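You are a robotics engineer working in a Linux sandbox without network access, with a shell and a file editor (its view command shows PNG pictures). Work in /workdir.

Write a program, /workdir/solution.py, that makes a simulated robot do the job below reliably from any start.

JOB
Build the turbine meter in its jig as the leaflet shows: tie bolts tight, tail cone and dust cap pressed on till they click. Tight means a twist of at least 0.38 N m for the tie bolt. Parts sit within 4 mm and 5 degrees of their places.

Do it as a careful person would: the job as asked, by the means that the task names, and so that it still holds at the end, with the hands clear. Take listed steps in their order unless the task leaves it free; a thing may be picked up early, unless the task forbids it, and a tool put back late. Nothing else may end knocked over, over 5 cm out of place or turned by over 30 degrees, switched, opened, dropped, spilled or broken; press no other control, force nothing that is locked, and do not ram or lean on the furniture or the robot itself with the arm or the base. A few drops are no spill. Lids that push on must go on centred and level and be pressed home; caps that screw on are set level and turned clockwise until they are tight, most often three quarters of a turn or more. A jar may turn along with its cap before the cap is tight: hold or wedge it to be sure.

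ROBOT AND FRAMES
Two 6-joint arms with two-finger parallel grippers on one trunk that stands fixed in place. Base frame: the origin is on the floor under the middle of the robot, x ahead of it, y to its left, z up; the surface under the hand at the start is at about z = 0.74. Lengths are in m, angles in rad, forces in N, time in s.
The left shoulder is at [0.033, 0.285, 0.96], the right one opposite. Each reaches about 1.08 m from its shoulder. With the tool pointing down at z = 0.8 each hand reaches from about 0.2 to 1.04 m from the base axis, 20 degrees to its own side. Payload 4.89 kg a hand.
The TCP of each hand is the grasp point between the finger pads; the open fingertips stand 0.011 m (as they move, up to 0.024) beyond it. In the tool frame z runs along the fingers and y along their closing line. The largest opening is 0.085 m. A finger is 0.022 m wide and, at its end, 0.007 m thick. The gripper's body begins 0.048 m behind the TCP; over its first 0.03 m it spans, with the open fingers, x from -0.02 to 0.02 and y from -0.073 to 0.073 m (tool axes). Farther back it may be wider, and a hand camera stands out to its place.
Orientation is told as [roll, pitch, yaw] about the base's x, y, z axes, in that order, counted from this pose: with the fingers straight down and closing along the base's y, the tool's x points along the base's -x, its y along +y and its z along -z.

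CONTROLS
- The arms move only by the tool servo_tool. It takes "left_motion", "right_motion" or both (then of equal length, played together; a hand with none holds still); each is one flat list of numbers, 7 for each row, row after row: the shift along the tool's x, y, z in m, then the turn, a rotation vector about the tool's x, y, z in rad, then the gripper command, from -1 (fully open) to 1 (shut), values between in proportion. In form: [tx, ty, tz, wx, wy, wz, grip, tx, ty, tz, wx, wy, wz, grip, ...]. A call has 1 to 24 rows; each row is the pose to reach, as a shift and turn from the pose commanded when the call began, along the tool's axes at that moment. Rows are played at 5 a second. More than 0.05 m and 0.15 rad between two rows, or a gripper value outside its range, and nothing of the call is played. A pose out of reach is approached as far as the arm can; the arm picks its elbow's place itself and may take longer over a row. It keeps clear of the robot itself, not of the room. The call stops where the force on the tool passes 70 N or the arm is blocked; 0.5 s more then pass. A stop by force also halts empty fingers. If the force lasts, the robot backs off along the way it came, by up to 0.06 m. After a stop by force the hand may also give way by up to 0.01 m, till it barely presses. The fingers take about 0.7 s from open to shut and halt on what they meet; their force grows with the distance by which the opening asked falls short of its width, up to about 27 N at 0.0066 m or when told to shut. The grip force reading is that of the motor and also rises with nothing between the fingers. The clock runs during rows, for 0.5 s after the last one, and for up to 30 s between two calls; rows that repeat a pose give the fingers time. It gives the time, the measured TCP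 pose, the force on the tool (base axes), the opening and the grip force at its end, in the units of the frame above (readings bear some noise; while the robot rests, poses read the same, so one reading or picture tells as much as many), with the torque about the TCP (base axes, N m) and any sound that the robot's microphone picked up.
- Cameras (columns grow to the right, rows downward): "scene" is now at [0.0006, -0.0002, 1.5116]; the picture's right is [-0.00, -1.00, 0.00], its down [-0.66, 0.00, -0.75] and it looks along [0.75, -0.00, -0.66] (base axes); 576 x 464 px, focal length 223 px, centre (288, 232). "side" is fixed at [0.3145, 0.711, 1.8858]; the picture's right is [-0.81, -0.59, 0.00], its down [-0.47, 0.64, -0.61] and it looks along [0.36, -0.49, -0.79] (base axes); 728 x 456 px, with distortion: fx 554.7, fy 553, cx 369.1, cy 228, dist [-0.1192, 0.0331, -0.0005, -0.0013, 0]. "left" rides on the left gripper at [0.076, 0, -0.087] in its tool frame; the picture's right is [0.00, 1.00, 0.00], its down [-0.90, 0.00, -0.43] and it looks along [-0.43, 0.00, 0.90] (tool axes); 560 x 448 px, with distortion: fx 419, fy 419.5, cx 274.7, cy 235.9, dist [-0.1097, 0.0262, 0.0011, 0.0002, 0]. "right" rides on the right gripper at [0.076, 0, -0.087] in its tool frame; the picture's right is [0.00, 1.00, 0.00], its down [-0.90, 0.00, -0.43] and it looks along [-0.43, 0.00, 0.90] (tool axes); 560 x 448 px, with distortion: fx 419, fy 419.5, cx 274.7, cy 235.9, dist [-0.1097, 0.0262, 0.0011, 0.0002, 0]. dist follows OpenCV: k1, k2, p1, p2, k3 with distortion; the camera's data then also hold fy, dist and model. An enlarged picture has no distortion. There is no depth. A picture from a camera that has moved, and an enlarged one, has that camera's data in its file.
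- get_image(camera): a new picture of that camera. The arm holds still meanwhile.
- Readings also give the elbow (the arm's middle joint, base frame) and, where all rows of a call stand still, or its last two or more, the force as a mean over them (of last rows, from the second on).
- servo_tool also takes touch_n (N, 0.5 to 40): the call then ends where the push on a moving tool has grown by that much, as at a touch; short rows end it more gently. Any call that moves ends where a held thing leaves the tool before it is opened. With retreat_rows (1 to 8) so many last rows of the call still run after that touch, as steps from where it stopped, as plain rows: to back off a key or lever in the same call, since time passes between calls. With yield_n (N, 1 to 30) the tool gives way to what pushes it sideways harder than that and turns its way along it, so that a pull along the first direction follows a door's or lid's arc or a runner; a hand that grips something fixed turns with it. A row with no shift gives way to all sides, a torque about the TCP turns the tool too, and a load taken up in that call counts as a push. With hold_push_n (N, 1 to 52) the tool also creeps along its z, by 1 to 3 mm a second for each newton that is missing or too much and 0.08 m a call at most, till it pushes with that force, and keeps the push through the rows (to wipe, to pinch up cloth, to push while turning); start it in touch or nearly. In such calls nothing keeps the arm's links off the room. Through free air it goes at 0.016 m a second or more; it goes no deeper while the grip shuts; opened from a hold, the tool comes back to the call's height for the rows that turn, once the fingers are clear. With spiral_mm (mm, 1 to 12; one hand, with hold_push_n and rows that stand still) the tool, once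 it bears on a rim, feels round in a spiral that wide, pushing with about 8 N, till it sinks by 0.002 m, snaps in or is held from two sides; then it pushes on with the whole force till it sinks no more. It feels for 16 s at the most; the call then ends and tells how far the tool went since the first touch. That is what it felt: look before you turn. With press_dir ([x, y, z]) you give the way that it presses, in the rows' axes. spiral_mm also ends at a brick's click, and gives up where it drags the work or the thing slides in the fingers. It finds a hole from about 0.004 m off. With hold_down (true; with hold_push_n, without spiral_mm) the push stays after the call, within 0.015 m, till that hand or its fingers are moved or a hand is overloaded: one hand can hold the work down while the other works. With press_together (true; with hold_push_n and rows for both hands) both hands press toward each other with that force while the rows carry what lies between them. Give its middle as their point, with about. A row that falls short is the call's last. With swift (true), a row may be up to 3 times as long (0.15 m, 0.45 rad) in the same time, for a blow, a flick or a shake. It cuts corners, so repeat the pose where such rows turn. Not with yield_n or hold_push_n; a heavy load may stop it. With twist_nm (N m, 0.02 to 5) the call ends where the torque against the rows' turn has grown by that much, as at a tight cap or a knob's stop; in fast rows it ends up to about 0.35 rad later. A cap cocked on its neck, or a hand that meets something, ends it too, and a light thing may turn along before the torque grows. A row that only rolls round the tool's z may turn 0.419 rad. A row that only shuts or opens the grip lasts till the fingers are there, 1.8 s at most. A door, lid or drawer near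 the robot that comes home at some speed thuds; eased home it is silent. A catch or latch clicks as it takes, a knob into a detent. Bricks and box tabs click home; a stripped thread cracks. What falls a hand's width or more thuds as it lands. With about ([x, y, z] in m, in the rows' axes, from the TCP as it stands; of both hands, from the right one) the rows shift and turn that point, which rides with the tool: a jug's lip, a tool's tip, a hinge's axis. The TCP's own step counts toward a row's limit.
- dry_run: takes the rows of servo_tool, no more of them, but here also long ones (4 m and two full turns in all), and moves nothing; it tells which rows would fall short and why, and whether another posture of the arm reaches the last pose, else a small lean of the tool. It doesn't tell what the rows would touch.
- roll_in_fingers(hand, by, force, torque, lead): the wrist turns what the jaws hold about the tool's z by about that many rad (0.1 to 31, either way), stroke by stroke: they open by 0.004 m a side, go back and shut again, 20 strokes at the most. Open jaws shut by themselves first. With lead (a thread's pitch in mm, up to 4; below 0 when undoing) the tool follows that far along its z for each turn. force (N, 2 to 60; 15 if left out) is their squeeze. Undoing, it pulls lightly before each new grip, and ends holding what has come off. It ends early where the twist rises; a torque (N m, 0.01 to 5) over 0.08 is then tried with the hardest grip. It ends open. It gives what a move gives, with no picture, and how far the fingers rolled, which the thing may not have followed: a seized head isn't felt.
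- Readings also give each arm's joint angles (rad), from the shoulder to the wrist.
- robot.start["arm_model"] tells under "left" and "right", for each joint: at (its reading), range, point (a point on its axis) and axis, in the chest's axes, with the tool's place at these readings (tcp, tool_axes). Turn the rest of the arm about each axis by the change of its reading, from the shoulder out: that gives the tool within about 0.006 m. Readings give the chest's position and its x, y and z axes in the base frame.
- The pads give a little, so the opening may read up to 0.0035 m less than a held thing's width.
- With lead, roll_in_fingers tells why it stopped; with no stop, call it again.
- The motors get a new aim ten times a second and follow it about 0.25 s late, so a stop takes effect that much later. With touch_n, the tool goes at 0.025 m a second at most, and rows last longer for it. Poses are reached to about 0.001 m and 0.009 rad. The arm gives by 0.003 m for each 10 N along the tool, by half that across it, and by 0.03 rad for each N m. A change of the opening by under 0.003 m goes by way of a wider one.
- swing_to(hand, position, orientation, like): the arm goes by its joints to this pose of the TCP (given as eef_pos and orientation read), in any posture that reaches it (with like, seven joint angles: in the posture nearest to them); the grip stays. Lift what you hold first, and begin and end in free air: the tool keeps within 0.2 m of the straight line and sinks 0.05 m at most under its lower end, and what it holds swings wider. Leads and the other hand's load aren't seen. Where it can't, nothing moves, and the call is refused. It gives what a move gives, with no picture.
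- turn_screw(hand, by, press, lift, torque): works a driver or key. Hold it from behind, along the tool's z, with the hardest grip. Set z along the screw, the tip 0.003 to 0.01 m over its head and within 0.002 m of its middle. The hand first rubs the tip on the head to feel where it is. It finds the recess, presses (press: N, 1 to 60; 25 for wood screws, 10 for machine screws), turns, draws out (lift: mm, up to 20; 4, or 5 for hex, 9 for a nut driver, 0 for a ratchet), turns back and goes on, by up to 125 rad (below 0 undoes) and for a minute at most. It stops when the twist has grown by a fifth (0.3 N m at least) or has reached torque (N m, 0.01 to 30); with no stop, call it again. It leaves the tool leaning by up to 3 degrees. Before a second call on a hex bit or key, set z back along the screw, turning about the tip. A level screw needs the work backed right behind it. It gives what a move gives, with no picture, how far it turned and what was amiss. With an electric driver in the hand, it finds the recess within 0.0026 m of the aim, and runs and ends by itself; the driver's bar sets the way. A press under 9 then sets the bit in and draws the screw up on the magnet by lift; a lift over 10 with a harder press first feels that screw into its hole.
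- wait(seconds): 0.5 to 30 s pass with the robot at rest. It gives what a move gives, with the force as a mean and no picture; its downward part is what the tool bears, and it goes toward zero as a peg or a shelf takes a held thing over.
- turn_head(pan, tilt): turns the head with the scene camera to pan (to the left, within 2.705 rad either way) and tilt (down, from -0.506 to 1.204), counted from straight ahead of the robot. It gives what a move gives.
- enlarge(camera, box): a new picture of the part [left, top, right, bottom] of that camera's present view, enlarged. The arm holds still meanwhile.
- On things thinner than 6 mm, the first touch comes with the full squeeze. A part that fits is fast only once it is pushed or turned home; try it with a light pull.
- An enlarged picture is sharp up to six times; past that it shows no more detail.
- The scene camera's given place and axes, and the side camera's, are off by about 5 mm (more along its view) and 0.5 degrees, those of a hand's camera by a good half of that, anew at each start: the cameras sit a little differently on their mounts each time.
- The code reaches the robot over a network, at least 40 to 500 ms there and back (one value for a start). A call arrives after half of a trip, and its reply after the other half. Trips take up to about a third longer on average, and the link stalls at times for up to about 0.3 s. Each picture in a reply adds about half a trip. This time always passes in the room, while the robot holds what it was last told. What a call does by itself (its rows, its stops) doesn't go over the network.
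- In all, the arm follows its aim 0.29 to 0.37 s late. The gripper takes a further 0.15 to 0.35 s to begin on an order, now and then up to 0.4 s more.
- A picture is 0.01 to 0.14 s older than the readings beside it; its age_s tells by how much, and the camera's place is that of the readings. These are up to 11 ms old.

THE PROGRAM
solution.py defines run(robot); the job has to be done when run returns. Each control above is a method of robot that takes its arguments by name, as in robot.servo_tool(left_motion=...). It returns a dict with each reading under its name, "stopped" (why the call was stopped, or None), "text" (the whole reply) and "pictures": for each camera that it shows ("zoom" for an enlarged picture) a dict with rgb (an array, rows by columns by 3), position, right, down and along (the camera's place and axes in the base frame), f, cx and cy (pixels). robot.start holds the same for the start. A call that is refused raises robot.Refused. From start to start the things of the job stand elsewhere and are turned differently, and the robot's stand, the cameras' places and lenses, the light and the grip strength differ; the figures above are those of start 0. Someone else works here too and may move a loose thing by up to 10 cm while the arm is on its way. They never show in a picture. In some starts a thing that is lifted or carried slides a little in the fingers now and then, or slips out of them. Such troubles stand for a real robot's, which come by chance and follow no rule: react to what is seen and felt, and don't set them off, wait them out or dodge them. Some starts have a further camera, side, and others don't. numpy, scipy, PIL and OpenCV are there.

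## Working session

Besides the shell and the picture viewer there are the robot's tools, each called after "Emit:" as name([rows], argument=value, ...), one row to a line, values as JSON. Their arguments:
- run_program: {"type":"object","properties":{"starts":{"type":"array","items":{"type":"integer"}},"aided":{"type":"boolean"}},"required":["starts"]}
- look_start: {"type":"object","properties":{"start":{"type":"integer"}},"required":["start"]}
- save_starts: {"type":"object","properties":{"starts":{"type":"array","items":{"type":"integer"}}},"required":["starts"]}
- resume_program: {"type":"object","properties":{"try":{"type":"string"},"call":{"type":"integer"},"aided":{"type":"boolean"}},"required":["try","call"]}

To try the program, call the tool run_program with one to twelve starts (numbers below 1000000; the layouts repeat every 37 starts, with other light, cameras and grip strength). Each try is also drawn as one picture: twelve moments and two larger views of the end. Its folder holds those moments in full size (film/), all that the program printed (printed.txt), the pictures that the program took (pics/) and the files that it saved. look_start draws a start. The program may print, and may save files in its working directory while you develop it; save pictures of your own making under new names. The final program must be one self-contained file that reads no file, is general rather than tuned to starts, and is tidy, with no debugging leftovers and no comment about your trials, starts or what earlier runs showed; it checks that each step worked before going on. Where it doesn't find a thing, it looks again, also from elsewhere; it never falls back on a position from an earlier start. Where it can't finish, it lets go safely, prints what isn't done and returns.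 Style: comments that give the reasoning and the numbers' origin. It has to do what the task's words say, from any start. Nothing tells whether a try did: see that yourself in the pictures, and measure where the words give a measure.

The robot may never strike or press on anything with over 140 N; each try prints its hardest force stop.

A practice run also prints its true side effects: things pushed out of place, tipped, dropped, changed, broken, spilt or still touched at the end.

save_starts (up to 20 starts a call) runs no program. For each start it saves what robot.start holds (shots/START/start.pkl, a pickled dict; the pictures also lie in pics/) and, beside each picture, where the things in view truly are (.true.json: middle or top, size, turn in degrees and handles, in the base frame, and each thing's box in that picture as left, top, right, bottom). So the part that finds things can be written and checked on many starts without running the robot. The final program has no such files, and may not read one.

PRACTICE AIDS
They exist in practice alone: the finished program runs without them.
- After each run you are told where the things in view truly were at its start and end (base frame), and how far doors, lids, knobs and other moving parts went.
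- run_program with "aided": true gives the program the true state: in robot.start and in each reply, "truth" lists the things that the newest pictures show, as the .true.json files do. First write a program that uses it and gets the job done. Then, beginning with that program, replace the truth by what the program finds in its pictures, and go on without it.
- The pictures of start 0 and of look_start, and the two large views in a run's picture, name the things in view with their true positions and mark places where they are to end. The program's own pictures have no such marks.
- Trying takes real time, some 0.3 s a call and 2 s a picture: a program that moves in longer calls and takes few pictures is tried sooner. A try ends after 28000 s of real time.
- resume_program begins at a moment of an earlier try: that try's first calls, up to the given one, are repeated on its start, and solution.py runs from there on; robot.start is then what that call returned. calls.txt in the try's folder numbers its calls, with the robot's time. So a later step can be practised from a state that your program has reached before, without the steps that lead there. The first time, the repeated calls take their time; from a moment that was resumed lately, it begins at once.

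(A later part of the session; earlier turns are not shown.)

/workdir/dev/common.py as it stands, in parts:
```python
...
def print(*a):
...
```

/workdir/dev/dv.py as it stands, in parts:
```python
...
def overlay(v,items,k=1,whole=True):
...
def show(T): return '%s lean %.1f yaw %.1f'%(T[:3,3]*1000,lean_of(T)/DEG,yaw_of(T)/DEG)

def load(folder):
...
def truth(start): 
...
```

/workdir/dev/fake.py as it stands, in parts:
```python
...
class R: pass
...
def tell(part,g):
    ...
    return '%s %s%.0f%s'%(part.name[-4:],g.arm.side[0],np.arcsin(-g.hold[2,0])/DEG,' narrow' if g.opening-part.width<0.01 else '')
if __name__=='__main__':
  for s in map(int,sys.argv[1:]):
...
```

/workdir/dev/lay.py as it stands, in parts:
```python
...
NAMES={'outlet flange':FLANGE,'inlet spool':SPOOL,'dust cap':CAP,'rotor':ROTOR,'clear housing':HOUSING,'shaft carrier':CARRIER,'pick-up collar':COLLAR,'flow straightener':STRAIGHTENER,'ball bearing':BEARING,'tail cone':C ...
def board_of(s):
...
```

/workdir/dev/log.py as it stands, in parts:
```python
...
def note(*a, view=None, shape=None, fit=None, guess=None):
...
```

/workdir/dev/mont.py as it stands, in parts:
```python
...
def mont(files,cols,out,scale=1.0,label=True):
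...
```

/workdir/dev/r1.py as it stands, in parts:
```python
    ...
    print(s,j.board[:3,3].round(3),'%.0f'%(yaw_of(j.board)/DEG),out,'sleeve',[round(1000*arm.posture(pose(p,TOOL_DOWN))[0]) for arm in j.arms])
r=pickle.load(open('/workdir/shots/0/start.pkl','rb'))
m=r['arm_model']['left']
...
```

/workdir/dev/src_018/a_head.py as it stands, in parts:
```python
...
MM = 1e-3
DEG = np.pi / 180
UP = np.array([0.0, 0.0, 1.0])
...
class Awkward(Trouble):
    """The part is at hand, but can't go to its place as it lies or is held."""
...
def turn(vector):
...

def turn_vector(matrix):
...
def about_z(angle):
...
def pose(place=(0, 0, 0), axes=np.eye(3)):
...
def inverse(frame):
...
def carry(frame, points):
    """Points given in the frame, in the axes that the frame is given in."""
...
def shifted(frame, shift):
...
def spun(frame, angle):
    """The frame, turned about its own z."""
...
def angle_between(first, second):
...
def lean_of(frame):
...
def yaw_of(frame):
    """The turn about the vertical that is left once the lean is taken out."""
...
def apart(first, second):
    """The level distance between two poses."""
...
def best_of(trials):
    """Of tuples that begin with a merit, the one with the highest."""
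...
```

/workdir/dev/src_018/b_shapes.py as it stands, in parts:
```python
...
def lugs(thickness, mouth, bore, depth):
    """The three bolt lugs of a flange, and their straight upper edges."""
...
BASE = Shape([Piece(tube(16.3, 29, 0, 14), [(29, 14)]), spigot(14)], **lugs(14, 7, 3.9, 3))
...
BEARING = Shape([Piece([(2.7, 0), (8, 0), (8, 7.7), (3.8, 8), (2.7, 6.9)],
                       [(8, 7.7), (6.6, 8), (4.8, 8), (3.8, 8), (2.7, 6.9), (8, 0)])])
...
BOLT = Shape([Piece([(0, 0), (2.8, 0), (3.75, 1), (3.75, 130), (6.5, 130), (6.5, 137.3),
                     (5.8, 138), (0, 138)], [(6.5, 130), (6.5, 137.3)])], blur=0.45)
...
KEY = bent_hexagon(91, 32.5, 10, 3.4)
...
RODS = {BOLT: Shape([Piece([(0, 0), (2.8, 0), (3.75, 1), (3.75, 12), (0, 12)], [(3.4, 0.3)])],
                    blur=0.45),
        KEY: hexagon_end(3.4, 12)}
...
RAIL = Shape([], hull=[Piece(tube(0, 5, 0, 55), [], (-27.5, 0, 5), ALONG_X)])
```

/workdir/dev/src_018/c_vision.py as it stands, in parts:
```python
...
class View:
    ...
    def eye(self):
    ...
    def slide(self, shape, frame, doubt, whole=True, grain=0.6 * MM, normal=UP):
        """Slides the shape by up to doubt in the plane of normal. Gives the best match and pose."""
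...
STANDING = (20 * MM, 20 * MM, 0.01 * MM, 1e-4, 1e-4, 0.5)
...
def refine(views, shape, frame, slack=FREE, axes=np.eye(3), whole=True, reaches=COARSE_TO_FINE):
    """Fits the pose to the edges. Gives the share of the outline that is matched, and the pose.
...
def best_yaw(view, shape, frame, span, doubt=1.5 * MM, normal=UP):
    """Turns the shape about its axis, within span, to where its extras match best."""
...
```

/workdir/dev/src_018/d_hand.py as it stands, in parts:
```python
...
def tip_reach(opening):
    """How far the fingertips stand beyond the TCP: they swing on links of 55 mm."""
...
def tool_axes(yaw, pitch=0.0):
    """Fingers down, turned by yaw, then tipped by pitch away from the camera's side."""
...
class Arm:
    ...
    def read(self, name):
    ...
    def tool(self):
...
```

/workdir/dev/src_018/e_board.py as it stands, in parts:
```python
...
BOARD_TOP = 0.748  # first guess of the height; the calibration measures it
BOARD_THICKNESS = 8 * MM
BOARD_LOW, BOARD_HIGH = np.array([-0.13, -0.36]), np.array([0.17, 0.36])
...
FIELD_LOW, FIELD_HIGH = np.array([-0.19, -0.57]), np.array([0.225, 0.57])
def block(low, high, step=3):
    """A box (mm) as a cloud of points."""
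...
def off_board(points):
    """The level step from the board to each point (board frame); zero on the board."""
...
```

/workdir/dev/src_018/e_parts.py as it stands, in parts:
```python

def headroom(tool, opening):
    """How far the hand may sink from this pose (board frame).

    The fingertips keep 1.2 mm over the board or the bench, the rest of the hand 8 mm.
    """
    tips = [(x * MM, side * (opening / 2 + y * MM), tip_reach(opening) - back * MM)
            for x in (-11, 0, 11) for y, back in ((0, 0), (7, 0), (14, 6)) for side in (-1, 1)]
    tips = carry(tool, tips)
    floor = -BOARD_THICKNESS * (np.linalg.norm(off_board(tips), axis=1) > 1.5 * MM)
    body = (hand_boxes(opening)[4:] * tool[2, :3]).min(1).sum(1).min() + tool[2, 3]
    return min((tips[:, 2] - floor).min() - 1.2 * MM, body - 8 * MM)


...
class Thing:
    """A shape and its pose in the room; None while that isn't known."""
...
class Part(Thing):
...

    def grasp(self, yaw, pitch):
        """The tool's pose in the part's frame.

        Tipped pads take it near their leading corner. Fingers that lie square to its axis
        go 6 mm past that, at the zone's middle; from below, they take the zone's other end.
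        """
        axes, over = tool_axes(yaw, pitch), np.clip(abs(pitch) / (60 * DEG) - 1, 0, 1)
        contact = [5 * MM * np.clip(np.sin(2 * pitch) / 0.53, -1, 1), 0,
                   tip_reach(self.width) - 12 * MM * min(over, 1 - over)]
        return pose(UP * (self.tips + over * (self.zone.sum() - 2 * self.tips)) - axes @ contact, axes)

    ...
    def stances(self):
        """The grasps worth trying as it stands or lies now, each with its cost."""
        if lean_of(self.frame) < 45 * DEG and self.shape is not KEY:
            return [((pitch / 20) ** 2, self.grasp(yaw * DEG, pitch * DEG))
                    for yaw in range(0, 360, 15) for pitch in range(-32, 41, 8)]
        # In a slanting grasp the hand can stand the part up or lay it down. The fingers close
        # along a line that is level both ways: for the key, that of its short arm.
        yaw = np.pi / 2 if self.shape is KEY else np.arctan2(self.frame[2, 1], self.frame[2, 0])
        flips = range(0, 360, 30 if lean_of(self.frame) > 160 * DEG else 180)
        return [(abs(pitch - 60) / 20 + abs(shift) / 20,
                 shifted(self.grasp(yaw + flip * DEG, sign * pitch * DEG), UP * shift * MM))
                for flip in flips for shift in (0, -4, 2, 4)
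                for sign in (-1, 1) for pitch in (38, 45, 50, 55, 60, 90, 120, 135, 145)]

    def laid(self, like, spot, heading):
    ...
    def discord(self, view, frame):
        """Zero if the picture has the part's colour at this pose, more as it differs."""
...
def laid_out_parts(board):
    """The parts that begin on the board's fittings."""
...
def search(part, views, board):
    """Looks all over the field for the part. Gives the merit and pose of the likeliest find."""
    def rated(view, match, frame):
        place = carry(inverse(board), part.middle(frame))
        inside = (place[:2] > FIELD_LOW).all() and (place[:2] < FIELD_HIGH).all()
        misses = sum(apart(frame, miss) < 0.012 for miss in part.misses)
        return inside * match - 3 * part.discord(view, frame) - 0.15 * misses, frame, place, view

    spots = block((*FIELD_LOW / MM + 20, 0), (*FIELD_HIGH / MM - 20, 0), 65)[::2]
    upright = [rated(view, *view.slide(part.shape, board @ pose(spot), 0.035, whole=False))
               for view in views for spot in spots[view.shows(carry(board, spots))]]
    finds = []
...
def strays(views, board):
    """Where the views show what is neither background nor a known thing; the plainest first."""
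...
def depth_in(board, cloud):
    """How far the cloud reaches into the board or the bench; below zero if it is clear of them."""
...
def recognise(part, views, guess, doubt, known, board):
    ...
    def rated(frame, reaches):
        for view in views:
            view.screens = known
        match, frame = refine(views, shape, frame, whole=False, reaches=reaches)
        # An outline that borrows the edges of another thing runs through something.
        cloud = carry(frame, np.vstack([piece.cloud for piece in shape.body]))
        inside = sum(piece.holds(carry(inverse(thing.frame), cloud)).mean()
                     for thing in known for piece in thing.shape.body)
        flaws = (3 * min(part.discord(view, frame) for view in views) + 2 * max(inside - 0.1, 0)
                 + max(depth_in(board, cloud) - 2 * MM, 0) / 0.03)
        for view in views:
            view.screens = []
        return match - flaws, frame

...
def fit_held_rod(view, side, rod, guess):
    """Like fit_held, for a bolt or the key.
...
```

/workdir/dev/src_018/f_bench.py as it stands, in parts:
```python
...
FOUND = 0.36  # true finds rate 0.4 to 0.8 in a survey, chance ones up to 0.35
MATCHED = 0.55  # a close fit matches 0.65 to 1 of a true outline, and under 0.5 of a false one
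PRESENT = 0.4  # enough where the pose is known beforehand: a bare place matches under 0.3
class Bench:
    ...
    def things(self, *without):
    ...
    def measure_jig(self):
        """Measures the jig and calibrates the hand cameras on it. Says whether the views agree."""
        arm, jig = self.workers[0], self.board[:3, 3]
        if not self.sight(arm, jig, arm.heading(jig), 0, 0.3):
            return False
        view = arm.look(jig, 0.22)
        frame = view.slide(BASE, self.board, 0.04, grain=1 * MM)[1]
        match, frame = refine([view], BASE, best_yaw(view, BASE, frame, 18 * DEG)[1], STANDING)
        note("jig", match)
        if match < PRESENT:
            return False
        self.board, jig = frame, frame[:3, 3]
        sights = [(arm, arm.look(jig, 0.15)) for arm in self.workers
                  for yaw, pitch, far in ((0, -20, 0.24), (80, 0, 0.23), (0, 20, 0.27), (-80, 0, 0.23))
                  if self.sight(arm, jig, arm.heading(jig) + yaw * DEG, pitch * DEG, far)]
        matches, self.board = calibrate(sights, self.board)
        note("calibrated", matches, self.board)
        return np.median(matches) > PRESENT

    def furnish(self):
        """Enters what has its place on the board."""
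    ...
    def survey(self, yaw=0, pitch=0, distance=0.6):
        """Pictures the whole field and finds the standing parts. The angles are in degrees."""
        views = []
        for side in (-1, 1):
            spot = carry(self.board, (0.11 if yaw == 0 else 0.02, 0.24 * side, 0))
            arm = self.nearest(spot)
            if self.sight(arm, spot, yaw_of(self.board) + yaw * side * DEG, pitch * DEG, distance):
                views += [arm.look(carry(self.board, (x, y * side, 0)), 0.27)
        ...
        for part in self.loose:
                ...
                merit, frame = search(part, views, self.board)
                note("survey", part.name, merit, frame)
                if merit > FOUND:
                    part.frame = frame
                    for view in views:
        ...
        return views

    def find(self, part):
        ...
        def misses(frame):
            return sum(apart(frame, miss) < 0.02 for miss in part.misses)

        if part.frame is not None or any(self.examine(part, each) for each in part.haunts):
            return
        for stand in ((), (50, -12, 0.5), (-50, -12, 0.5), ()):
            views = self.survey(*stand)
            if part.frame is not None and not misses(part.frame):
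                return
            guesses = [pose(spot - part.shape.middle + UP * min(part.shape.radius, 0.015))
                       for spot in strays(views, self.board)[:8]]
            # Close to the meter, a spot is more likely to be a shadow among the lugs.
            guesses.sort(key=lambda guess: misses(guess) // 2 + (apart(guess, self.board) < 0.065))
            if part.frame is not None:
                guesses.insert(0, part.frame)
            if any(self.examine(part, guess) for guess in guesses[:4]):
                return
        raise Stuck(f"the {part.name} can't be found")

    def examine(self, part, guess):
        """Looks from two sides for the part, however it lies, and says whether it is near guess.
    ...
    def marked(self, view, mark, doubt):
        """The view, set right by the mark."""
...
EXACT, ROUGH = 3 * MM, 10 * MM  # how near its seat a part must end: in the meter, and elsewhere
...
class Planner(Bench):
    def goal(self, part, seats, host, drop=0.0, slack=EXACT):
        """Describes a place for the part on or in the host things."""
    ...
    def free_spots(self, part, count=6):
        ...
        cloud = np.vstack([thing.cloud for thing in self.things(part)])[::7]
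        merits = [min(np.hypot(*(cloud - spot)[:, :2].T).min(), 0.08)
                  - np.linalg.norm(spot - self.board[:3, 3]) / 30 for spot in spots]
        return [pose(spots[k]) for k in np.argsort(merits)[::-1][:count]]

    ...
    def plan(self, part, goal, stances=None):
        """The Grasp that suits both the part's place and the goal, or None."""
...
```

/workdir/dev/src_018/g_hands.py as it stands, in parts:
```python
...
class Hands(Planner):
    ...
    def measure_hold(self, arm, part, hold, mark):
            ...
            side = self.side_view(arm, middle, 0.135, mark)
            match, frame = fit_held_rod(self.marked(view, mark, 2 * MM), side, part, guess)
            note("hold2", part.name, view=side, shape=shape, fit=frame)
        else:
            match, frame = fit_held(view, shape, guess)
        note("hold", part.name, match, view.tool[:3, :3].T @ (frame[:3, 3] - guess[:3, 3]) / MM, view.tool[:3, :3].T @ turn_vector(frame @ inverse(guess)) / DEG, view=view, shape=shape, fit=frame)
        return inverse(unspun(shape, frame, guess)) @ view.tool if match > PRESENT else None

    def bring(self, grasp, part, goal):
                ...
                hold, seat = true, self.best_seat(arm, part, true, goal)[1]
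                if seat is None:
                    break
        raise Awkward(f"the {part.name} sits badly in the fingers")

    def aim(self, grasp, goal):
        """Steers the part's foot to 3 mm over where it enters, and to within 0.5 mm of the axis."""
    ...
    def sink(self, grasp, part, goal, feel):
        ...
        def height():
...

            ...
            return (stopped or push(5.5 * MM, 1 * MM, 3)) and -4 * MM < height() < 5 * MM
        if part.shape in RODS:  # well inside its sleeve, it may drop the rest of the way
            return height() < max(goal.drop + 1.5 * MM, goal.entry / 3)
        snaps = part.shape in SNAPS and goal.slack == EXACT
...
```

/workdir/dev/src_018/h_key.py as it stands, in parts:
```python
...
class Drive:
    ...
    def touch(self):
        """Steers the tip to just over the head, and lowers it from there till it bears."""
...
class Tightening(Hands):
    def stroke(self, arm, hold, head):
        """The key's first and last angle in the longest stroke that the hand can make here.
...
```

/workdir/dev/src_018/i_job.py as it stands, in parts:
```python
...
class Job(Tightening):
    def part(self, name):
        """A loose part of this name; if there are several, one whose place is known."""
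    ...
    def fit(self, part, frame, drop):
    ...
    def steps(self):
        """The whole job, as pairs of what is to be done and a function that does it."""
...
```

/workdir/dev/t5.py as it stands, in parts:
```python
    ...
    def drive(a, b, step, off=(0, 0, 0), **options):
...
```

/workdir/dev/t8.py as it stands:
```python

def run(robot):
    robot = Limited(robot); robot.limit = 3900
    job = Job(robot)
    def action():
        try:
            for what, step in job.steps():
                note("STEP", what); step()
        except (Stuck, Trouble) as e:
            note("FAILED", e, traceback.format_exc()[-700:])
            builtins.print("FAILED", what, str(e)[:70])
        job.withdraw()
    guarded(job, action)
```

View /workdir/pics/m1.png

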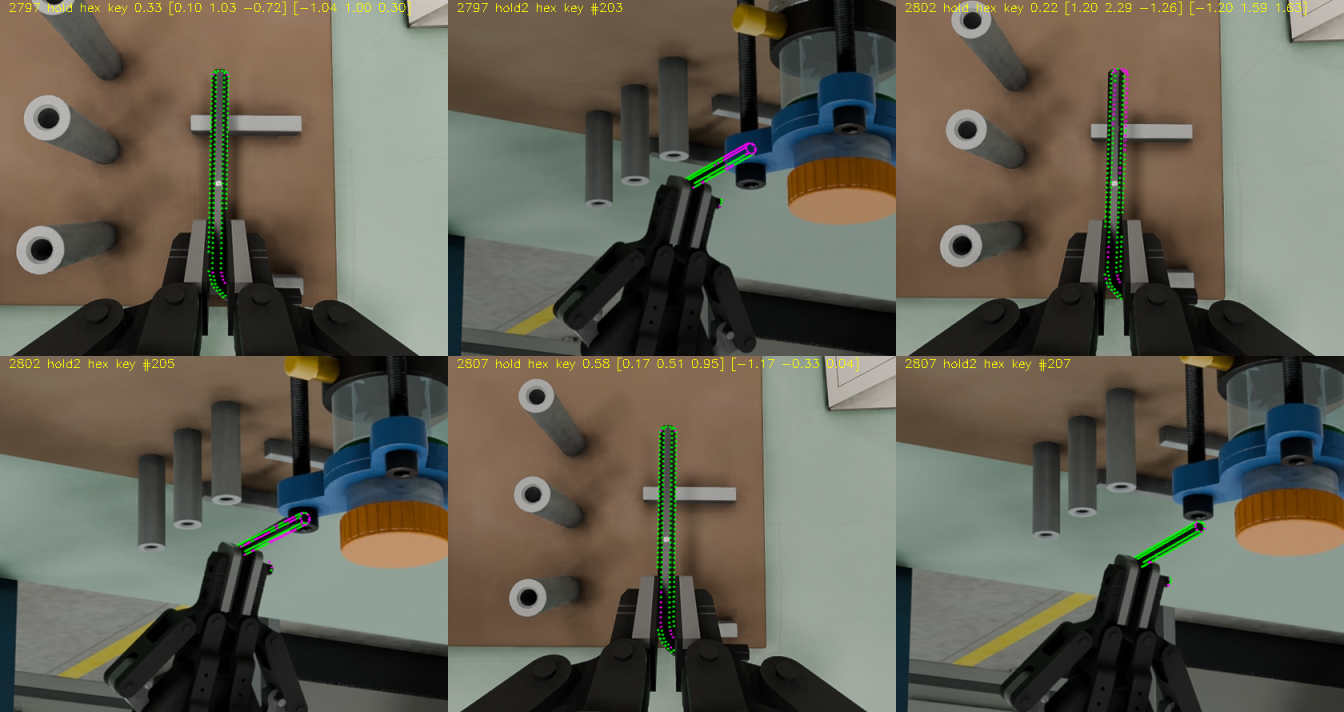

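View /workdir/pics/m.png

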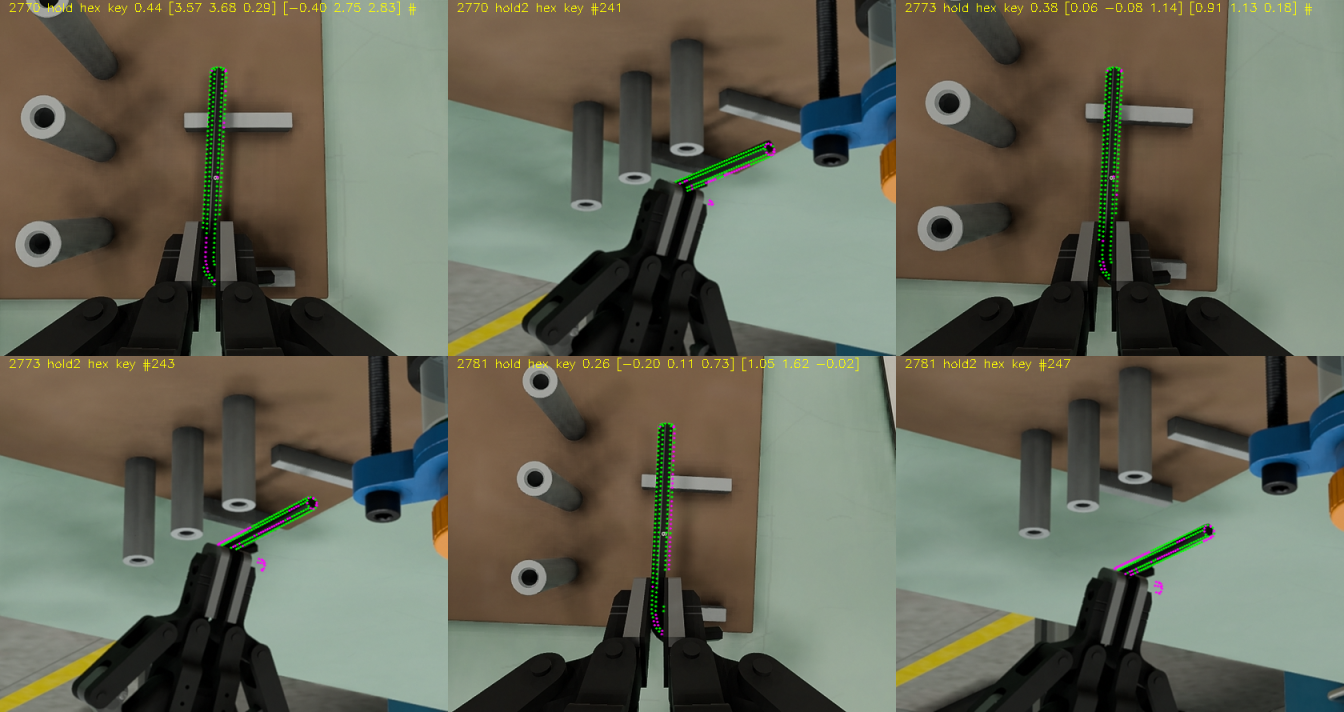

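```bash
cd /workdir; cat > /tmp/ed.py <<'EOF'
import sys
def sub(f, a, b, n=1):
    p='/workdir/src/'+f; s=open(p).read()
    assert s.count(a)==n, (f, a, s.count(a))
    open(p,'w').write(s.replace(a,b))
EOF
cat > /tmp/e1.py <<'EOF'
from ed import sub
# 1 jig
sub('f_bench.py','''        match, frame = refine([view], BASE, best_yaw(view, BASE, frame, 18 * DEG)[1], STANDING)
        note("jig", match)
        if match < PRESENT:
            return False
        self.board, jig = frame, frame[:3, 3]
''','''        # The camera isn't calibrated yet, so the fit is left free to lean and rise.
        match, frame = refine([view], BASE, best_yaw(view, BASE, frame, 18 * DEG)[1])
        note("jig", match)
        if match < PRESENT:
            return False
        jig = np.r_[frame[:2, 3], BOARD_TOP]
        self.board = pose(jig, about_z(yaw_of(frame)))
''')
# headroom
sub('e_parts.py','''
def headroom(tool, opening):''','''
# Points in the end of a finger, from the middle of its pad's edge.
FINGERTIP = np.vstack([block((-11, 0, -15), (11, 7, 0)), block((-11, 14, -6), (11, 14, -6))])


def headroom(tool, opening):''')
sub('e_parts.py','''    tips = [(x * MM, side * (opening / 2 + y * MM), tip_reach(opening) - back * MM)
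            for x in (-11, 0, 11) for y, back in ((0, 0), (7, 0), (14, 6)) for side in (-1, 1)]
    tips = carry(tool, tips)
''','''    tips = FINGERTIP + (0, opening / 2, tip_reach(opening))
    tips = carry(tool, np.vstack([tips, tips * (1, -1, 1)]))
''')
# stances
sub('e_parts.py','''    def grasp(self, yaw, pitch):
        """The tool's pose in the part's frame.

        Tipped pads take it near their leading corner. Fingers that lie square to its axis
        go 6 mm past that, at the zone's middle; from below, they take the zone's other end.
        """
        axes, over = tool_axes(yaw, pitch), np.clip(abs(pitch) / (60 * DEG) - 1, 0, 1)
        contact = [5 * MM * np.clip(np.sin(2 * pitch) / 0.53, -1, 1), 0,
''','''    def grasp(self, yaw, pitch, aside=None):
        """The tool's pose in the part's frame. aside: how far from the pads' middle they touch.

        Tipped pads take it near their leading corner. Fingers that lie square to its axis
        go 6 mm past that, at the zone's middle; from below, they take the zone's other end.
        """
        axes, over = tool_axes(yaw, pitch), np.clip(abs(pitch) / (60 * DEG) - 1, 0, 1)
        contact = [aside or 5 * MM * np.clip(np.sin(2 * pitch) / 0.53, -1, 1), 0,
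''')
sub('e_parts.py','''            return [((pitch / 20) ** 2, self.grasp(yaw * DEG, pitch * DEG))
                    for yaw in range(0, 360, 15) for pitch in range(-32, 41, 8)]
''','''            # Taken with the pads' edges, it may stand right next to something.
            return [((pitch / 20) ** 2 + 2 * bool(aside), self.grasp(yaw * DEG, pitch * DEG, aside))
                    for yaw in range(0, 360, 15) for pitch in range(-32, 41, 8)
                    for aside in (None, -6 * MM, 6 * MM)]
''')
sub('e_parts.py','''        # along a line that is level both ways: for the key, that of its short arm.
        yaw = np.pi / 2 if self.shape is KEY else np.arctan2(self.frame[2, 1], self.frame[2, 0])
        flips = range(0, 360, 30 if lean_of(self.frame) > 160 * DEG else 180)
        return [(abs(pitch - 60) / 20 + abs(shift) / 20,
                 shifted(self.grasp(yaw + flip * DEG, sign * pitch * DEG), UP * shift * MM))
                for flip in flips for shift in (0, -4, 2, 4)
                for sign in (-1, 1) for pitch in (38, 45, 50, 55, 60, 90, 120, 135, 145)]
''','''        # along a line that is level both ways: for the key, that of its short arm. Rolling the
        # hand a little from there gains reach.
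        yaw = np.pi / 2 if self.shape is KEY else np.arctan2(self.frame[2, 1], self.frame[2, 0])
        rolls = [(abs(roll) / 6, flip + roll) for flip in (0, 180) for roll in range(-20, 21, 10)]
        if lean_of(self.frame) > 160 * DEG:
            rolls = [(0, roll) for roll in range(0, 360, 30)]
        return [(cost + abs(pitch - 60) / 20 + abs(shift) / 20,
                 shifted(self.grasp(yaw + roll * DEG, sign * pitch * DEG), UP * shift * MM))
                for cost, roll in rolls for shift in (0, -4, 2, 4) for sign in (-1, 1)
                for pitch in (38, 45, 50, 55, 60, 75, 90, 105, 120, 135, 145)]
''')
# search
sub('e_parts.py','''    def rated(view, match, frame):
''','''    def rated(view, match, frame, most=np.inf):
''')
sub('e_parts.py','''        return inside * match - 3 * part.discord(view, frame) - 0.15 * misses, frame, place, view

    spots = block((*FIELD_LOW / MM + 20, 0), (*FIELD_HIGH / MM - 20, 0), 65)[::2]
    upright = [rated(view, *view.slide(part.shape, board @ pose(spot), 0.035, whole=False))
''','''        flaws = min(3 * part.discord(view, frame), most) + 0.15 * misses
        return inside * match - flaws, frame, place, view

    spots = block((*FIELD_LOW / MM + 20, 0), (*FIELD_HIGH / MM - 20, 0), 65)[::2]
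    spots[off_board(spots).any(1), 2] = -BOARD_THICKNESS
    # Colour counts little in the first round, in which a thin ring may be met only roughly.
    upright = [rated(view, *view.slide(part.shape, board @ pose(spot), 0.035, whole=False), 0.2)
''')
# recognise
sub('e_parts.py','''        flaws = (3 * min(part.discord(view, frame) for view in views) + 2 * max(inside - 0.1, 0)
                 + max(depth_in(board, cloud) - 2 * MM, 0) / 0.03)
''','''        # And only what touches another thing can be off the ground.
        depth, middle = depth_in(board, cloud), part.middle(frame)
        if all(np.linalg.norm(thing.cloud - middle, axis=1).min() > shape.extent + 3 * MM
               for thing in known):
            depth = abs(depth)
        flaws = (3 * min(part.discord(view, frame) for view in views) + 2 * max(inside - 0.1, 0)
                 + max(depth - 2 * MM, 0) / 0.03)
''')
# find
sub('f_bench.py','''                note("survey", part.name, merit, frame)
''','''                note("survey", part.name, merit, frame)
                part.haunts = [frame] * int(merit > FOUND / 2)  # it may lie there, tipped over
''')
sub('f_bench.py','''            return sum(apart(frame, miss) < 0.02 for miss in part.misses)

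''','''            return sum(apart(frame, miss) < 0.02 for miss in part.misses)

        def doubtful(frame):
            """Whether what shows there may be the leaflet, the board's corner, or a thing's shade."""
            place = (inverse(self.board) @ frame)[:2, 3]
            corner = np.minimum(abs(place - BOARD_LOW), abs(place - BOARD_HIGH)).max() < 0.02
            return corner or place[0] > BOARD_HIGH[0] + 0.015 or any(
                apart(frame, thing.frame) < thing.shape.span + 0.01 for thing in self.things(part))

''')
sub('f_bench.py','''            views = self.survey(*stand)
''','''            part.haunts = []
            views = self.survey(*stand)
''')
sub('f_bench.py','''                       for spot in strays(views, self.board)[:8]]
            # Close to the meter, a spot is more likely to be a shadow among the lugs.
            guesses.sort(key=lambda guess: misses(guess) // 2 + (apart(guess, self.board) < 0.065))
            if part.frame is not None:
                guesses.insert(0, part.frame)
            if any(self.examine(part, guess) for guess in guesses[:4]):
''','''                       for spot in strays(views, self.board)[:12]]
            guesses.sort(key=lambda guess: misses(guess) // 2 + doubtful(guess))
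            if any(self.examine(part, guess) for guess in (part.haunts + guesses)[:4]):
''')
sub('f_bench.py','''        merits = [min(np.hypot(*(cloud - spot)[:, :2].T).min(), 0.08)
''','''        plenty = max(0.08, part.shape.height + 0.04)
        merits = [min(np.hypot(*(cloud - spot)[:, :2].T).min(), plenty)
''')
# key roll
sub('g_hands.py','''            match, frame = fit_held_rod(self.marked(view, mark, 2 * MM), side, part, guess)
''','''            match, frame = fit_held_rod(self.marked(view, mark, 2 * MM), side, part, guess)
            if shape is KEY and match < MATCHED:  # taken by its corners, it may roll onto its flats
                match, frame = best_of(fit_held_rod(view, side, part, spun(guess, roll * DEG))
                                       for roll in range(-30, 31, 10))
''')
sub('g_hands.py','''                if seat is None:
                    break
        raise Awkward''','''                if seat is None:
                    break
        if goal.slack == ROUGH:
            return grasp  # the hold as it was taken will do
        raise Awkward''')
sub('g_hands.py','''        if part.shape in RODS:  # well inside its sleeve, it may drop the rest of the way
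''','''        if part.shape is KEY and goal.slack == ROUGH:  # rolled, its short arm touches down first
            return height() < 2 * ROUGH
        if part.shape in RODS:  # well inside its sleeve, it may drop the rest of the way
''')
EOF
cd /tmp && python3 e1.py && cd /workdir && dev/build.sh dev/log.py dev/common.py dev/t8.py
cat > dev/k2.py <<'EOF'
from dv import *
key=laid_out_parts(np.eye(4))[-1]
ims=[]
for s,nums in ((21,(240,242,244,246)),(20,(202,204,206)),(18,(190,)),(22,(206,)),(16,(182,))):
    L,vs=load('/workdir/runs/018_start%d'%s)
    for n in nums:
        ee=[]
        for k in (n,n+1):
            e=[e for e in L['events'] if e['view']==k][-1]; v=vs[k]; v.camera=e['camera']; v.hands=e['hands']; v.screens=[Thing(getattr(sol,a),f) for a,f in e['screens']]; ee.append(e)
        hold=min((shifted(key.grasp(y*DEG,p*DEG),[0,0,0]) for y in (90,270) for p in (-60,60)),key=lambda h:angle_between(vs[n].tool@inverse(h),ee[0]['fit']))
        guess=vs[n].tool@inverse(hold); t0=time.time()
        r=[fit_held_rod(vs[n],vs[n+1],key,spun(guess,a*DEG)) for a in range(-30,31,10)]
        m,f=best_of(r)
        print(s,n,np.array([x[0] for x in r]),(inverse(guess)@f)[:3,3]*1000,turn_vector(inverse(guess)@f)/DEG,'%.0fs'%(time.time()-t0),flush=True)
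        if s==21: ims+=[overlay(vs[n+1],[(KEY,f)])]
mont(ims,4,'/workdir/pics/m.png',0.7)
EOF
cd dev; export OMP_NUM_THREADS=1 OPENBLAS_NUM_THREADS=1; python3 k2.py
```

```text
21 240 [0.86 0.7  0.58 0.46 0.36 0.75 0.86] [ 3.33 -0.35 -8.33] [ 1.09 -3.19 29.53] 9s
21 242 [0.85 0.65 0.43 0.33 0.47 0.76 0.82] [ 3.38 -0.01 -8.34] [  2.82  -2.14 -31.66] 11s
21 244 [0.76 0.64 0.56 0.34 0.46 0.77 0.82] [ 3.27 -0.72 -8.05] [ 0.98 -3.1  28.72] 10s
21 246 [0.83 0.63 0.58 0.31 0.48 0.84 0.84] [ 3.36 -0.32 -8.09] [ 0.92 -3.09 28.64] 10s
20 202 [0.27 0.24 0.13 0.29 0.24 0.4  0.28] [ 0.87  0.47 -2.47] [ 1.42 -0.83 19.7 ] 11s
20 204 [0.39 0.43 0.24 0.21 0.42 0.47 0.4 ] [ 0.44 -1.03 13.7 ] [-0.08 -0.29 19.3 ] 10s
20 206 [0.62 0.49 0.52 0.68 0.66 0.53 0.68] [ 0.09 -0.7  -3.45] [-0.03 -0.03 29.53] 10s
18 190 [0.41 0.46 0.41 0.65 0.67 0.63 0.39] [0.9  0.08 8.9 ] [-0.06 -0.37  8.78] 12s
22 206 [0.32 0.28 0.33 0.2  0.28 0.31 0.3 ] [ 1.57 11.56 14.46] [ 15.99   0.24 -10.78] 8s
16 182 [0.49 0.31 0.32 0.48 0.35 0.52 0.46] [ 0.63 -0.19  6.85] [ 0.15 -0.32 20.13] 8s
```

```bash
cd /workdir; cat > /tmp/e2.py <<'EOF'
from ed import sub
sub('g_hands.py','''            if shape is KEY and match < MATCHED:  # taken by its corners, it may roll onto its flats
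                match, frame = best_of(fit_held_rod(view, side, part, spun(guess, roll * DEG))
                                       for roll in range(-30, 31, 10))
''','''            if shape is KEY and match < MATCHED:
                # Taken by its corners, it may roll onto its flats. Which way doesn't show, so
                # only its axis is taken from such a fit.
                merit, rolled = fit_held_rod(view, side, part, spun(guess, 30 * DEG))
                if merit > MATCHED:
                    match, frame = merit, spun(rolled, -30 * DEG)
''')
EOF
cd /tmp && python3 e2.py && cd /workdir && dev/build.sh dev/log.py dev/common.py dev/t8.py
cd dev; export OMP_NUM_THREADS=1 OPENBLAS_NUM_THREADS=1; (python3 s2.py /workdir/runs/017_start{0,3,5,9,10} > /tmp/a.txt 2>&1 &); python3 s2.py /workdir/runs/018_start{19,22,12,16,17}; sleep 10; cat /tmp/a.txt; sed -n 1,200p /workdir/runs/018_start19/notes.txt | grep "examine bear" | cut -c1-130 | head -30
```

```text
19 8 30s flan 0.62 E11|spoo 0.66|cap 0.75 E-1|roto 0.65|hous 0.61|carr 0.52|coll 0.48 E10|stra 0.48|bear 0.51|bear 0.32 E444 T90|cone 0.73
22 8 34s flan 0.59 E11|spoo 0.57|cap 0.68 E-1|roto 0.64|hous 0.58|carr 0.56|coll 0.59 E9|stra 0.49|bear 0.53|bear 0.50|cone 0.37 T90
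12 8 37s flan 0.60 E12|spoo 0.65|cap 0.76 E-1|roto 0.63|hous 0.55|carr 0.48|coll 0.54 E11|stra 0.38|bear 0.55|bear 0.50|cone 0.56
16 8 43s flan 0.65 E11|spoo 0.66|cap 0.76 E-1|roto 0.69|hous 0.58|carr 0.49|coll 0.59 E10|stra 0.37|bear 0.54|bear 0.53|cone 0.52
17 8 39s flan 0.57 E10|spoo 0.62|cap 0.74 E-1|roto 0.66|hous 0.58|carr 0.53|coll 0.59 E11|stra 0.46|bear 0.50|bear 0.40|cone 0.66
0 8 29s flan 0.56 E11|spoo 0.67|cap 0.73 E-1|roto 0.57|hous 0.56|carr 0.49|coll 0.61 E10|stra 0.47|bear 0.53 T41|bear 0.49|cone 0.43
3 8 39s flan 0.59 E12|spoo 0.66|cap 0.70 E-1|roto 0.67|hous 0.51|carr 0.52|coll 0.59 E9|stra 0.50|bear 0.51|bear 0.51|cone 0.65
5 8 41s flan 0.58 E11|spoo 0.65|cap 0.70 E-1|roto 0.68|hous 0.56|carr 0.48|coll 0.57 E11|stra 0.43|bear 0.55|bear 0.50|cone 0.52
9 8 37s flan 0.51 E11|spoo 0.58|cap 0.77 E-1|roto 0.61|hous 0.55|carr 0.56|coll 0.63 E10|stra 0.48|bear 0.57|bear 0.48|cone 0.50 E6
10 8 42s flan 0.40 E12|spoo 0.65|cap 0.73 E-1|roto 0.64|hous 0.47|carr 0.54|coll 0.59 E10|stra 0.49|bear 0.54|bear 0.52|cone 0.64
  364 examine bearing 0.23 (772.8 -438.0 741.5 l21.2 y26) (754.4 -450.5 751.9 l0.0 y0) #46
  378 examine bearing 0.27 (953.4 -115.3 799.4 l77.1 y-94) (979.2 -112.4 751.9 l0.0 y0) #48
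  392 examine bearing 0.24 (952.1 -115.9 802.7 l87.4 y-79) (953.4 -115.3 799.4 l77.1 y-94) #50
  405 examine bearing 0.60 (958.1 -115.9 794.0 l71.6 y-104) (953.4 -115.3 799.4 l77.1 y-94) #52
  424 examine bearing 0.35 (948.0 306.4 746.1 l68.2 y85) (936.8 299.9 751.9 l0.0 y0) #54
  438 examine bearing 0.19 (947.9 306.6 741.9 l71.7 y80) (948.0 306.4 746.1 l68.2 y85) #56
  453 examine bearing 0.18 (946.5 307.8 739.8 l89.7 y171) (948.0 306.4 746.1 l68.2 y85) #58
  472 examine bearing 0.43 (689.7 -261.9 780.1 l46.7 y45) (693.9 -268.0 751.9 l0.0 y0) #60
  485 examine bearing 0.40 (683.8 -269.4 809.2 l72.3 y-110) (689.7 -261.9 780.1 l46.7 y45) #62
  499 examine bearing 0.33 (682.3 -273.1 792.8 l65.0 y139) (689.7 -261.9 780.1 l46.7 y45) #64
  541 examine bearing 0.07 (776.8 -456.6 747.8 l90.0 y115) (750.4 -465.3 751.9 l0.0 y0) #74
  555 examine bearing 0.13 (779.1 -427.9 742.6 l20.3 y-103) (765.6 -420.7 751.9 l0.0 y0) #76
  571 examine bearing 0.15 (690.9 -276.6 754.0 l14.1 y-179) (690.1 -272.8 751.9 l0.0 y0) #78
  586 examine bearing 0.29 (973.4 -87.4 764.8 l71.1 y85) (980.3 -103.6 751.9 l0.0 y0) #80
  598 examine bearing 0.50 (1006.7 -85.6 766.6 l64.0 y-82) (973.4 -87.4 764.8 l71.1 y85) #82
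  612 examine bearing 0.49 (1006.8 -85.3 766.8 l65.3 y-80) (1006.7 -85.6 766.6 l64.0 y-82) #84
  648 examine bearing 0.12 (779.5 -426.8 741.0 l19.6 y-102) (764.3 -420.7 751.9 l0.0 y0) #94
  667 examine bearing 0.24 (913.8 292.7 752.1 l77.8 y-118) (937.6 300.7 751.9 l0.0 y0) #96
  683 examine bearing 0.31 (885.3 305.4 755.0 l80.7 y60) (879.7 303.3 751.9 l0.0 y0) #98
  698 examine bearing 0.25 (890.5 302.1 755.0 l84.3 y79) (885.3 305.4 755.0 l80.7 y60) #100
  711 examine bearing 0.30 (892.5 302.5 753.5 l89.5 y76) (885.3 305.4 755.0 l80.7 y60) #102
  723 examine bearing 0.21 (901.0 255.0 780.7 l87.9 y48) (893.7 264.0 751.9 l0.0 y0) #104
  760 examine bearing 0.43 (663.9 -257.3 773.8 l88.0 y-94) (670.7 -238.4 751.9 l0.0 y0) #114
  774 examine bearing 0.27 (673.7 -239.7 767.2 l88.3 y-151) (663.9 -257.3 773.8 l88.0 y-94) #116
  786 examine bearing 0.34 (658.6 -272.4 787.5 l87.0 y82) (663.9 -257.3 773.8 l88.0 y-94) #118
  804 examine bearing 0.39 (885.9 306.1 756.3 l77.1 y49) (881.6 303.2 751.9 l0.0 y0) #120
  819 examine bearing 0.32 (891.5 304.4 755.8 l85.6 y73) (885.9 306.1 756.3 l77.1 y49) #122
  833 examine bearing 0.31 (884.4 306.5 758.3 l80.0 y65) (885.9 306.1 756.3 l77.1 y49) #124
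  852 examine bearing 0.42 (655.2 -394.6 744.3 l86.2 y-101) (664.6 -393.0 751.9 l0.0 y0) #126
  865 examine bearing 0.35 (657.7 -394.2 759.0 l78.9 y90) (655.2 -394.6 744.3 l86.2 y-101) #128
```

```bash
cd /workdir/dev; export OMP_NUM_THREADS=1 OPENBLAS_NUM_THREADS=1; python3 - <<'EOF'
from lay import *
for s in range(24):
    B=board_of(s); print(s,B[:2,3],end=' ')
    for t in truth(s):
        if t['name'] in NAMES and t['tilt']>5: print(t['name'][-7:],np.round(carry(inverse(B),t['centre'])*1000),t['tilt'],t['size'] if t['tilt']>60 else '',end=' | ')
    print()
print([t for t in truth(19) if t['tilt']>60 and 'bear' in t['name']])
EOF
```

```text
0 [ 0.79 -0.04] bearing [-136.  275.    0.] 41  | 
1 [0.83 0.01] 
2 [ 0.83 -0.1 ] carrier [-52. 386.  28.] 10  |  flange [104. 385.  15.] 7  | 
3 [ 0.59 -0.52]  collar [-120. -333.    7.] 13  | 
4 [0.83 0.01] t spool [-146.  283.   17.] 13  | 
5 [0.83 0.01] carrier [ 89. 382.  28.] 11  | 
6 [ 0.79 -0.04] carrier [ -7. 382.  28.] 11  |  collar [ -69. -378.    3.] 11  | 
7 [ 0.79 -0.04] carrier [-152.  189.   28.] 11  | 
8 [0.83 0.01] t spool [-22. 371.  18.] 15  | carrier [-135.  344.   30.] 17  | rotor [-121. -368.    4.] 24  | housing [-147. -229.   27.] 12  |  flange [148. 372.  17.] 7  | 
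9 [0.83 0.01] t spool [-10. 383.  16.] 10  | 
10 [ 0.79 -0.1 ] housing [  21. -384.   26.] 10  |  flange [178. 318.  17.] 10  | 
11 [ 0.79 -0.14] t spool [ 21. 375.  17.] 13  |  flange [153. 355.  18.] 8  | 
12 [0.79 0.01] carrier [ 12. 380.  28.] 12  | 
13 [ 0.79 -0.1 ] t spool [-138.  317.   19.] 17  | 
14 [0.83 0.01] t spool [-137.  275.   19.] 18  | 
15 [ 0.89 -0.1 ]  flange [-55. 411.  13.] 6  | 
16 [ 0.79 -0.04] 
17 [ 0.83 -0.14] t spool [-67. 373.  17.] 14  | rotor [-140. -155.    3.] 21  |  flange [ 82. 389.  15.] 7  | 
18 [ 0.79 -0.04] t spool [ 52. 381.  16.] 11  | 
19 [ 0.79 -0.04] bearing [-137.  232.    0.] 90 [0.016, 0.016, 0.008] | 
20 [ 0.83 -0.14] rotor [-146.  135.    3.] 16  |  flange [193. 312.  15.] 9  | 
21 [0.83 0.01]  collar [ -81. -374.    5.] 10  | 
22 [ 0.79 -0.14] t spool [-153.   65.   16.] 10  | il cone [-151. -314.    0.] 90 [0.016, 0.016, 0.018] | 
23 [ 0.79 -0.04] t spool [-147.  339.   17.] 12  | bearing [175.  94.   0.] 90 [0.016, 0.016, 0.008] |  flange [124. 357.  19.] 8  | 
[{'name': 'ball bearing', 'centre': [0.648, 0.187, 0.748], 'size': [0.016, 0.016, 0.008], 'yaw': 89.0, 'tilt': 90, 'foot_top_z': [0.736, 0.759], 'box': [123, 228, 141, 241]}]
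```

```bash
cd /workdir/dev; cat > rnd.py <<'EOF'
"""Random layouts through the real deliver loop with a fake pick/put."""
from fake import *
sol.print=lambda *a:None
START=pickle.load(open('/workdir/shots/0/start.pkl','rb'))
def empty_job(x,y,yaw=0):
    r=R(); r.start=START; j=Job(r)
    j.board=pose(about_z(yaw*DEG)@[x,y,0]+[0,0,0.748],about_z(yaw*DEG))
    j.workers=[a for a in j.arms if np.hypot(*(j.board[:3,3]-a.shoulder)[:2])<0.97]
    j.furnish(); return j
def rest_pose(shape,xy,rng):
    beyond=np.maximum(BOARD_LOW-xy,xy-BOARD_HIGH); k=beyond.argmax(); b=beyond[k]; r=shape.radius
    out=np.zeros(3); out[k]=np.sign(xy[k]); spin=about_z(rng.uniform(0,6.28))
    if b<0: return pose((*xy,0),spin)
    if b>r: return pose((*xy,-0.008),spin)
    edge=np.r_[xy,0]-out*b; side=np.array([-out[1],out[0],0])
    lean=np.arcsin(min(0.008/(r+b),1))
    if lean>42*DEG or (r<0.01 and rng.random()<0.5):
        if shape is BEARING:
            ax=turn(side*np.pi/2); return pose(edge+out*0.002+UP*0.0,ax)
        ax=about_z(rng.uniform(-1,1))@turn(side*np.pi/2); return pose(edge+out*0.021-ax[:,2]*0.009,ax)
    ax=turn(lean*side); foot=edge+ax@out*b
    return pose(foot,ax@spin)
def layout(j,rng):
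    fixed=np.vstack([t.cloud for t in j.things() if t.shape is not RAIL]); rails=np.vstack([t.cloud for t in j.rails]); placed=[]
    for p in j.loose:
        while p.frame is None:
            xy=rng.uniform((-0.165,-0.44),(0.193,0.45)); c=carry(j.board,(*xy,0)); r=p.shape.span
            if xy[0]+r>0.235 and abs(xy[1])<0.29 or xy[0]+p.shape.radius>0.2 and abs(xy[1])<0.29: continue
            if np.hypot(*(fixed-c)[:,:2].T).min()<r+0.015 or np.hypot(*(rails-c)[:,:2].T).min()<p.shape.radius: continue
            if any(np.hypot(*(c-d)[:2])<r+q+0.02 for d,q in placed): continue
            p.frame=j.board@rest_pose(p.shape,xy,rng); placed.append((c,r))
def play(j,steps):
    out=[]
    def pick(part,goal,stances=None):
        g=j.plan(part,goal,stances)
        if g is None: out.append('%s NONE %s'%(part.name[-7:],show(inverse(j.board)@part.frame))); raise Awkward('none')
        if part.shape is KEY: out.append(tell(part,g))
        return g
    def put(g,part,goal): part.frame=g.seat; j.arms[0].clicks+=1
    def screw_down(drive,key,bolt,mark,wanted):
        a,b=j.stroke(drive.arm,drive.hold,pose(carry(bolt.frame,UP*BOLT.height))); out.append('%.0f'%((a-b)/DEG)); return True
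    j.pick=pick; j.screw_down=screw_down; j.put=put; j.empty_hands=lambda p:None
    for what,step in steps:
        try: step()
        except Stuck as e: out.append('STUCK '+str(e)); break
    return out
if __name__=='__main__':
    for seed in range(int(sys.argv[1]),int(sys.argv[2])):
        rng=np.random.default_rng(seed); x=rng.choice([0.785,0.835,0.885]); y=rng.choice([-0.145,-0.095,-0.045,0.005]); yaw=-45*(rng.random()<0.12 and x<0.85)
        j=empty_job(x,y,yaw); layout(j,rng); t0=time.time(); S=j.steps()
        print(seed,x,y,yaw,'|'.join(play(j,S[2:16]+[S[-2]])),'%.0fs'%(time.time()-t0),flush=True)
EOF
cat > rnd2.py <<'EOF'
from rnd import *
for yaw,x,y in [(0,x,y) for x in map(float,sys.argv[1:]) for y in (-0.195,-0.145,-0.095,-0.045,0.005,0.055)]:
    j=empty_job(x,y,yaw); layout(j,np.random.default_rng(1)); t0=time.time()
    print(x,y,'|'.join(play(j,j.steps()[2:])),'%.0fs'%(time.time()-t0),flush=True)
EOF
export OMP_NUM_THREADS=1 OPENBLAS_NUM_THREADS=1; (timeout 500 python3 rnd2.py 0.885 0.835 0.785 > /tmp/a.txt 2>&1 &) ; timeout 300 python3 rnd.py 0 40; cat /tmp/a.txt
```

```text
0 0.885 -0.045 0 t spool NONE [161.77  99.91   0.  ] lean 0.0 yaw -97.5|STUCK the inlet spool lies where no hand can take it 7s
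1 0.835 -0.045 0  12s
2 0.885 -0.095 0 ghtener NONE [ 54.71 298.13   0.  ] lean 0.0 yaw 179.2|STUCK the flow straightener lies where no hand can take it 4s
3 0.885 -0.145 0 bearing NONE [ 79.44 289.87   0.  ] lean 0.0 yaw 154.2|STUCK the bearing lies where no hand can take it 5s
4 0.885 0.005 0 carrier NONE [172.41 152.44  -0.73] lean 16.9 yaw 48.0|STUCK the shaft carrier lies where no hand can take it 7s
5 0.885 0.005 0  18s
6 0.835 -0.045 0  10s
7 0.885 -0.045 0  16s
8 0.885 -0.095 0 ghtener NONE [115.   427.29  -8.  ] lean 0.0 yaw -138.9|STUCK the flow straightener lies where no hand can take it 4s
9 0.835 0.005 0  13s
10 0.885 0.005 0  collar NONE [150.7  -63.07   0.  ] lean 0.0 yaw -60.2 19s
11 0.785 -0.145 0 bearing NONE [191.72 -30.85  -8.  ] lean 0.0 yaw -111.4|STUCK the bearing lies where no hand can take it 24s
12 0.835 -0.095 0  14s
13 0.885 0.005 0 ghtener NONE [177.66 147.11  -2.72] lean 19.5 yaw 164.0|STUCK the flow straightener lies where no hand can take it 6s
14 0.785 0.005 0  10s
15 0.885 -0.045 0  14s
16 0.835 -0.045 0  9s
17 0.885 0.005 0  15s
18 0.885 -0.095 0 ust cap NONE [159.85 350.86   0.  ] lean 0.0 yaw -18.8|STUCK the dust cap lies where no hand can take it 9s
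19 0.835 -0.095 0  12s
20 0.885 -0.095 0 bearing NONE [161.19 351.42   0.  ] lean 0.0 yaw -140.4|STUCK the bearing lies where no hand can take it 5s
21 0.785 0.005 0  8s
22 0.885 -0.095 0 bearing NONE [ 87.24 323.97   0.  ] lean 0.0 yaw -99.1|STUCK the bearing lies where no hand can take it 6s
23 0.785 -0.045 0  7s
24 0.835 -0.095 0  10s
25 0.835 -0.145 -45  6s
26 0.885 -0.095 0 carrier NONE [168.65 406.13  -8.  ] lean 0.0 yaw 57.6|STUCK the shaft carrier lies where no hand can take it 4s
27 0.785 -0.045 0 bearing NONE [172.   114.03   0.  ] lean 90.0 yaw 0.0|STUCK the bearing lies where no hand can take it 8s
28 0.835 0.005 0  collar NONE [169.36  27.97   0.  ] lean 0.0 yaw -20.3 11s
29 0.885 -0.145 0 t spool NONE [ 56.1  434.69  -8.  ] lean 0.0 yaw -50.2|STUCK the inlet spool lies where no hand can take it 4s
0.885 -0.195 bearing NONE [179.27 205.06  -8.  ] lean 0.0 yaw -165.3|STUCK the bearing lies where no hand can take it 5s
0.885 -0.145 t spool NONE [ 174.44 -162.47   -1.25] lean 15.7 yaw 152.3|STUCK the inlet spool lies where no hand can take it 3s
0.885 -0.095 t spool NONE [ 174.44 -162.47   -1.25] lean 15.7 yaw 152.3|STUCK the inlet spool lies where no hand can take it 4s
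0.885 -0.045 t spool NONE [ 174.44 -162.47   -1.25] lean 15.7 yaw 152.3|STUCK the inlet spool lies where no hand can take it 6s
0.885 0.005 t spool NONE [ 174.44 -162.47   -1.25] lean 15.7 yaw 152.3|STUCK the inlet spool lies where no hand can take it 7s
0.885 0.055 t spool NONE [ 174.44 -162.47   -1.25] lean 15.7 yaw 152.3|STUCK the inlet spool lies where no hand can take it 5s
0.835 -0.195 bearing NONE [179.27 205.06  -8.  ] lean 0.0 yaw -165.3|STUCK the bearing lies where no hand can take it 4s
0.835 -0.145 bearing NONE [179.27 205.06  -8.  ] lean 0.0 yaw -165.3|STUCK the bearing lies where no hand can take it 4s
0.835 -0.095  key r60| key r30|126|186|186| key r60 19s
0.835 -0.045  key r60| key r30|126|126|186| key r60 18s
0.835 0.005  key r60| key r30|126|126|186| key r60 17s
0.835 0.055  key r60| key r30|66|126|126| key r60 17s
0.785 -0.195  key r60| key r30|186|246|246| key r60 13s
0.785 -0.145  key r60| key r30|186|246|246| key r60 17s
0.785 -0.095  key r60| key r30|186|186|246| key r60 14s
0.785 -0.045  key r60| key r30|126|186|186| key r60 14s
0.785 0.005  key r60| key r30|126|186|186| key r60 14s
0.785 0.055  key r60| key r30|126|126|186| key r60 14s
```

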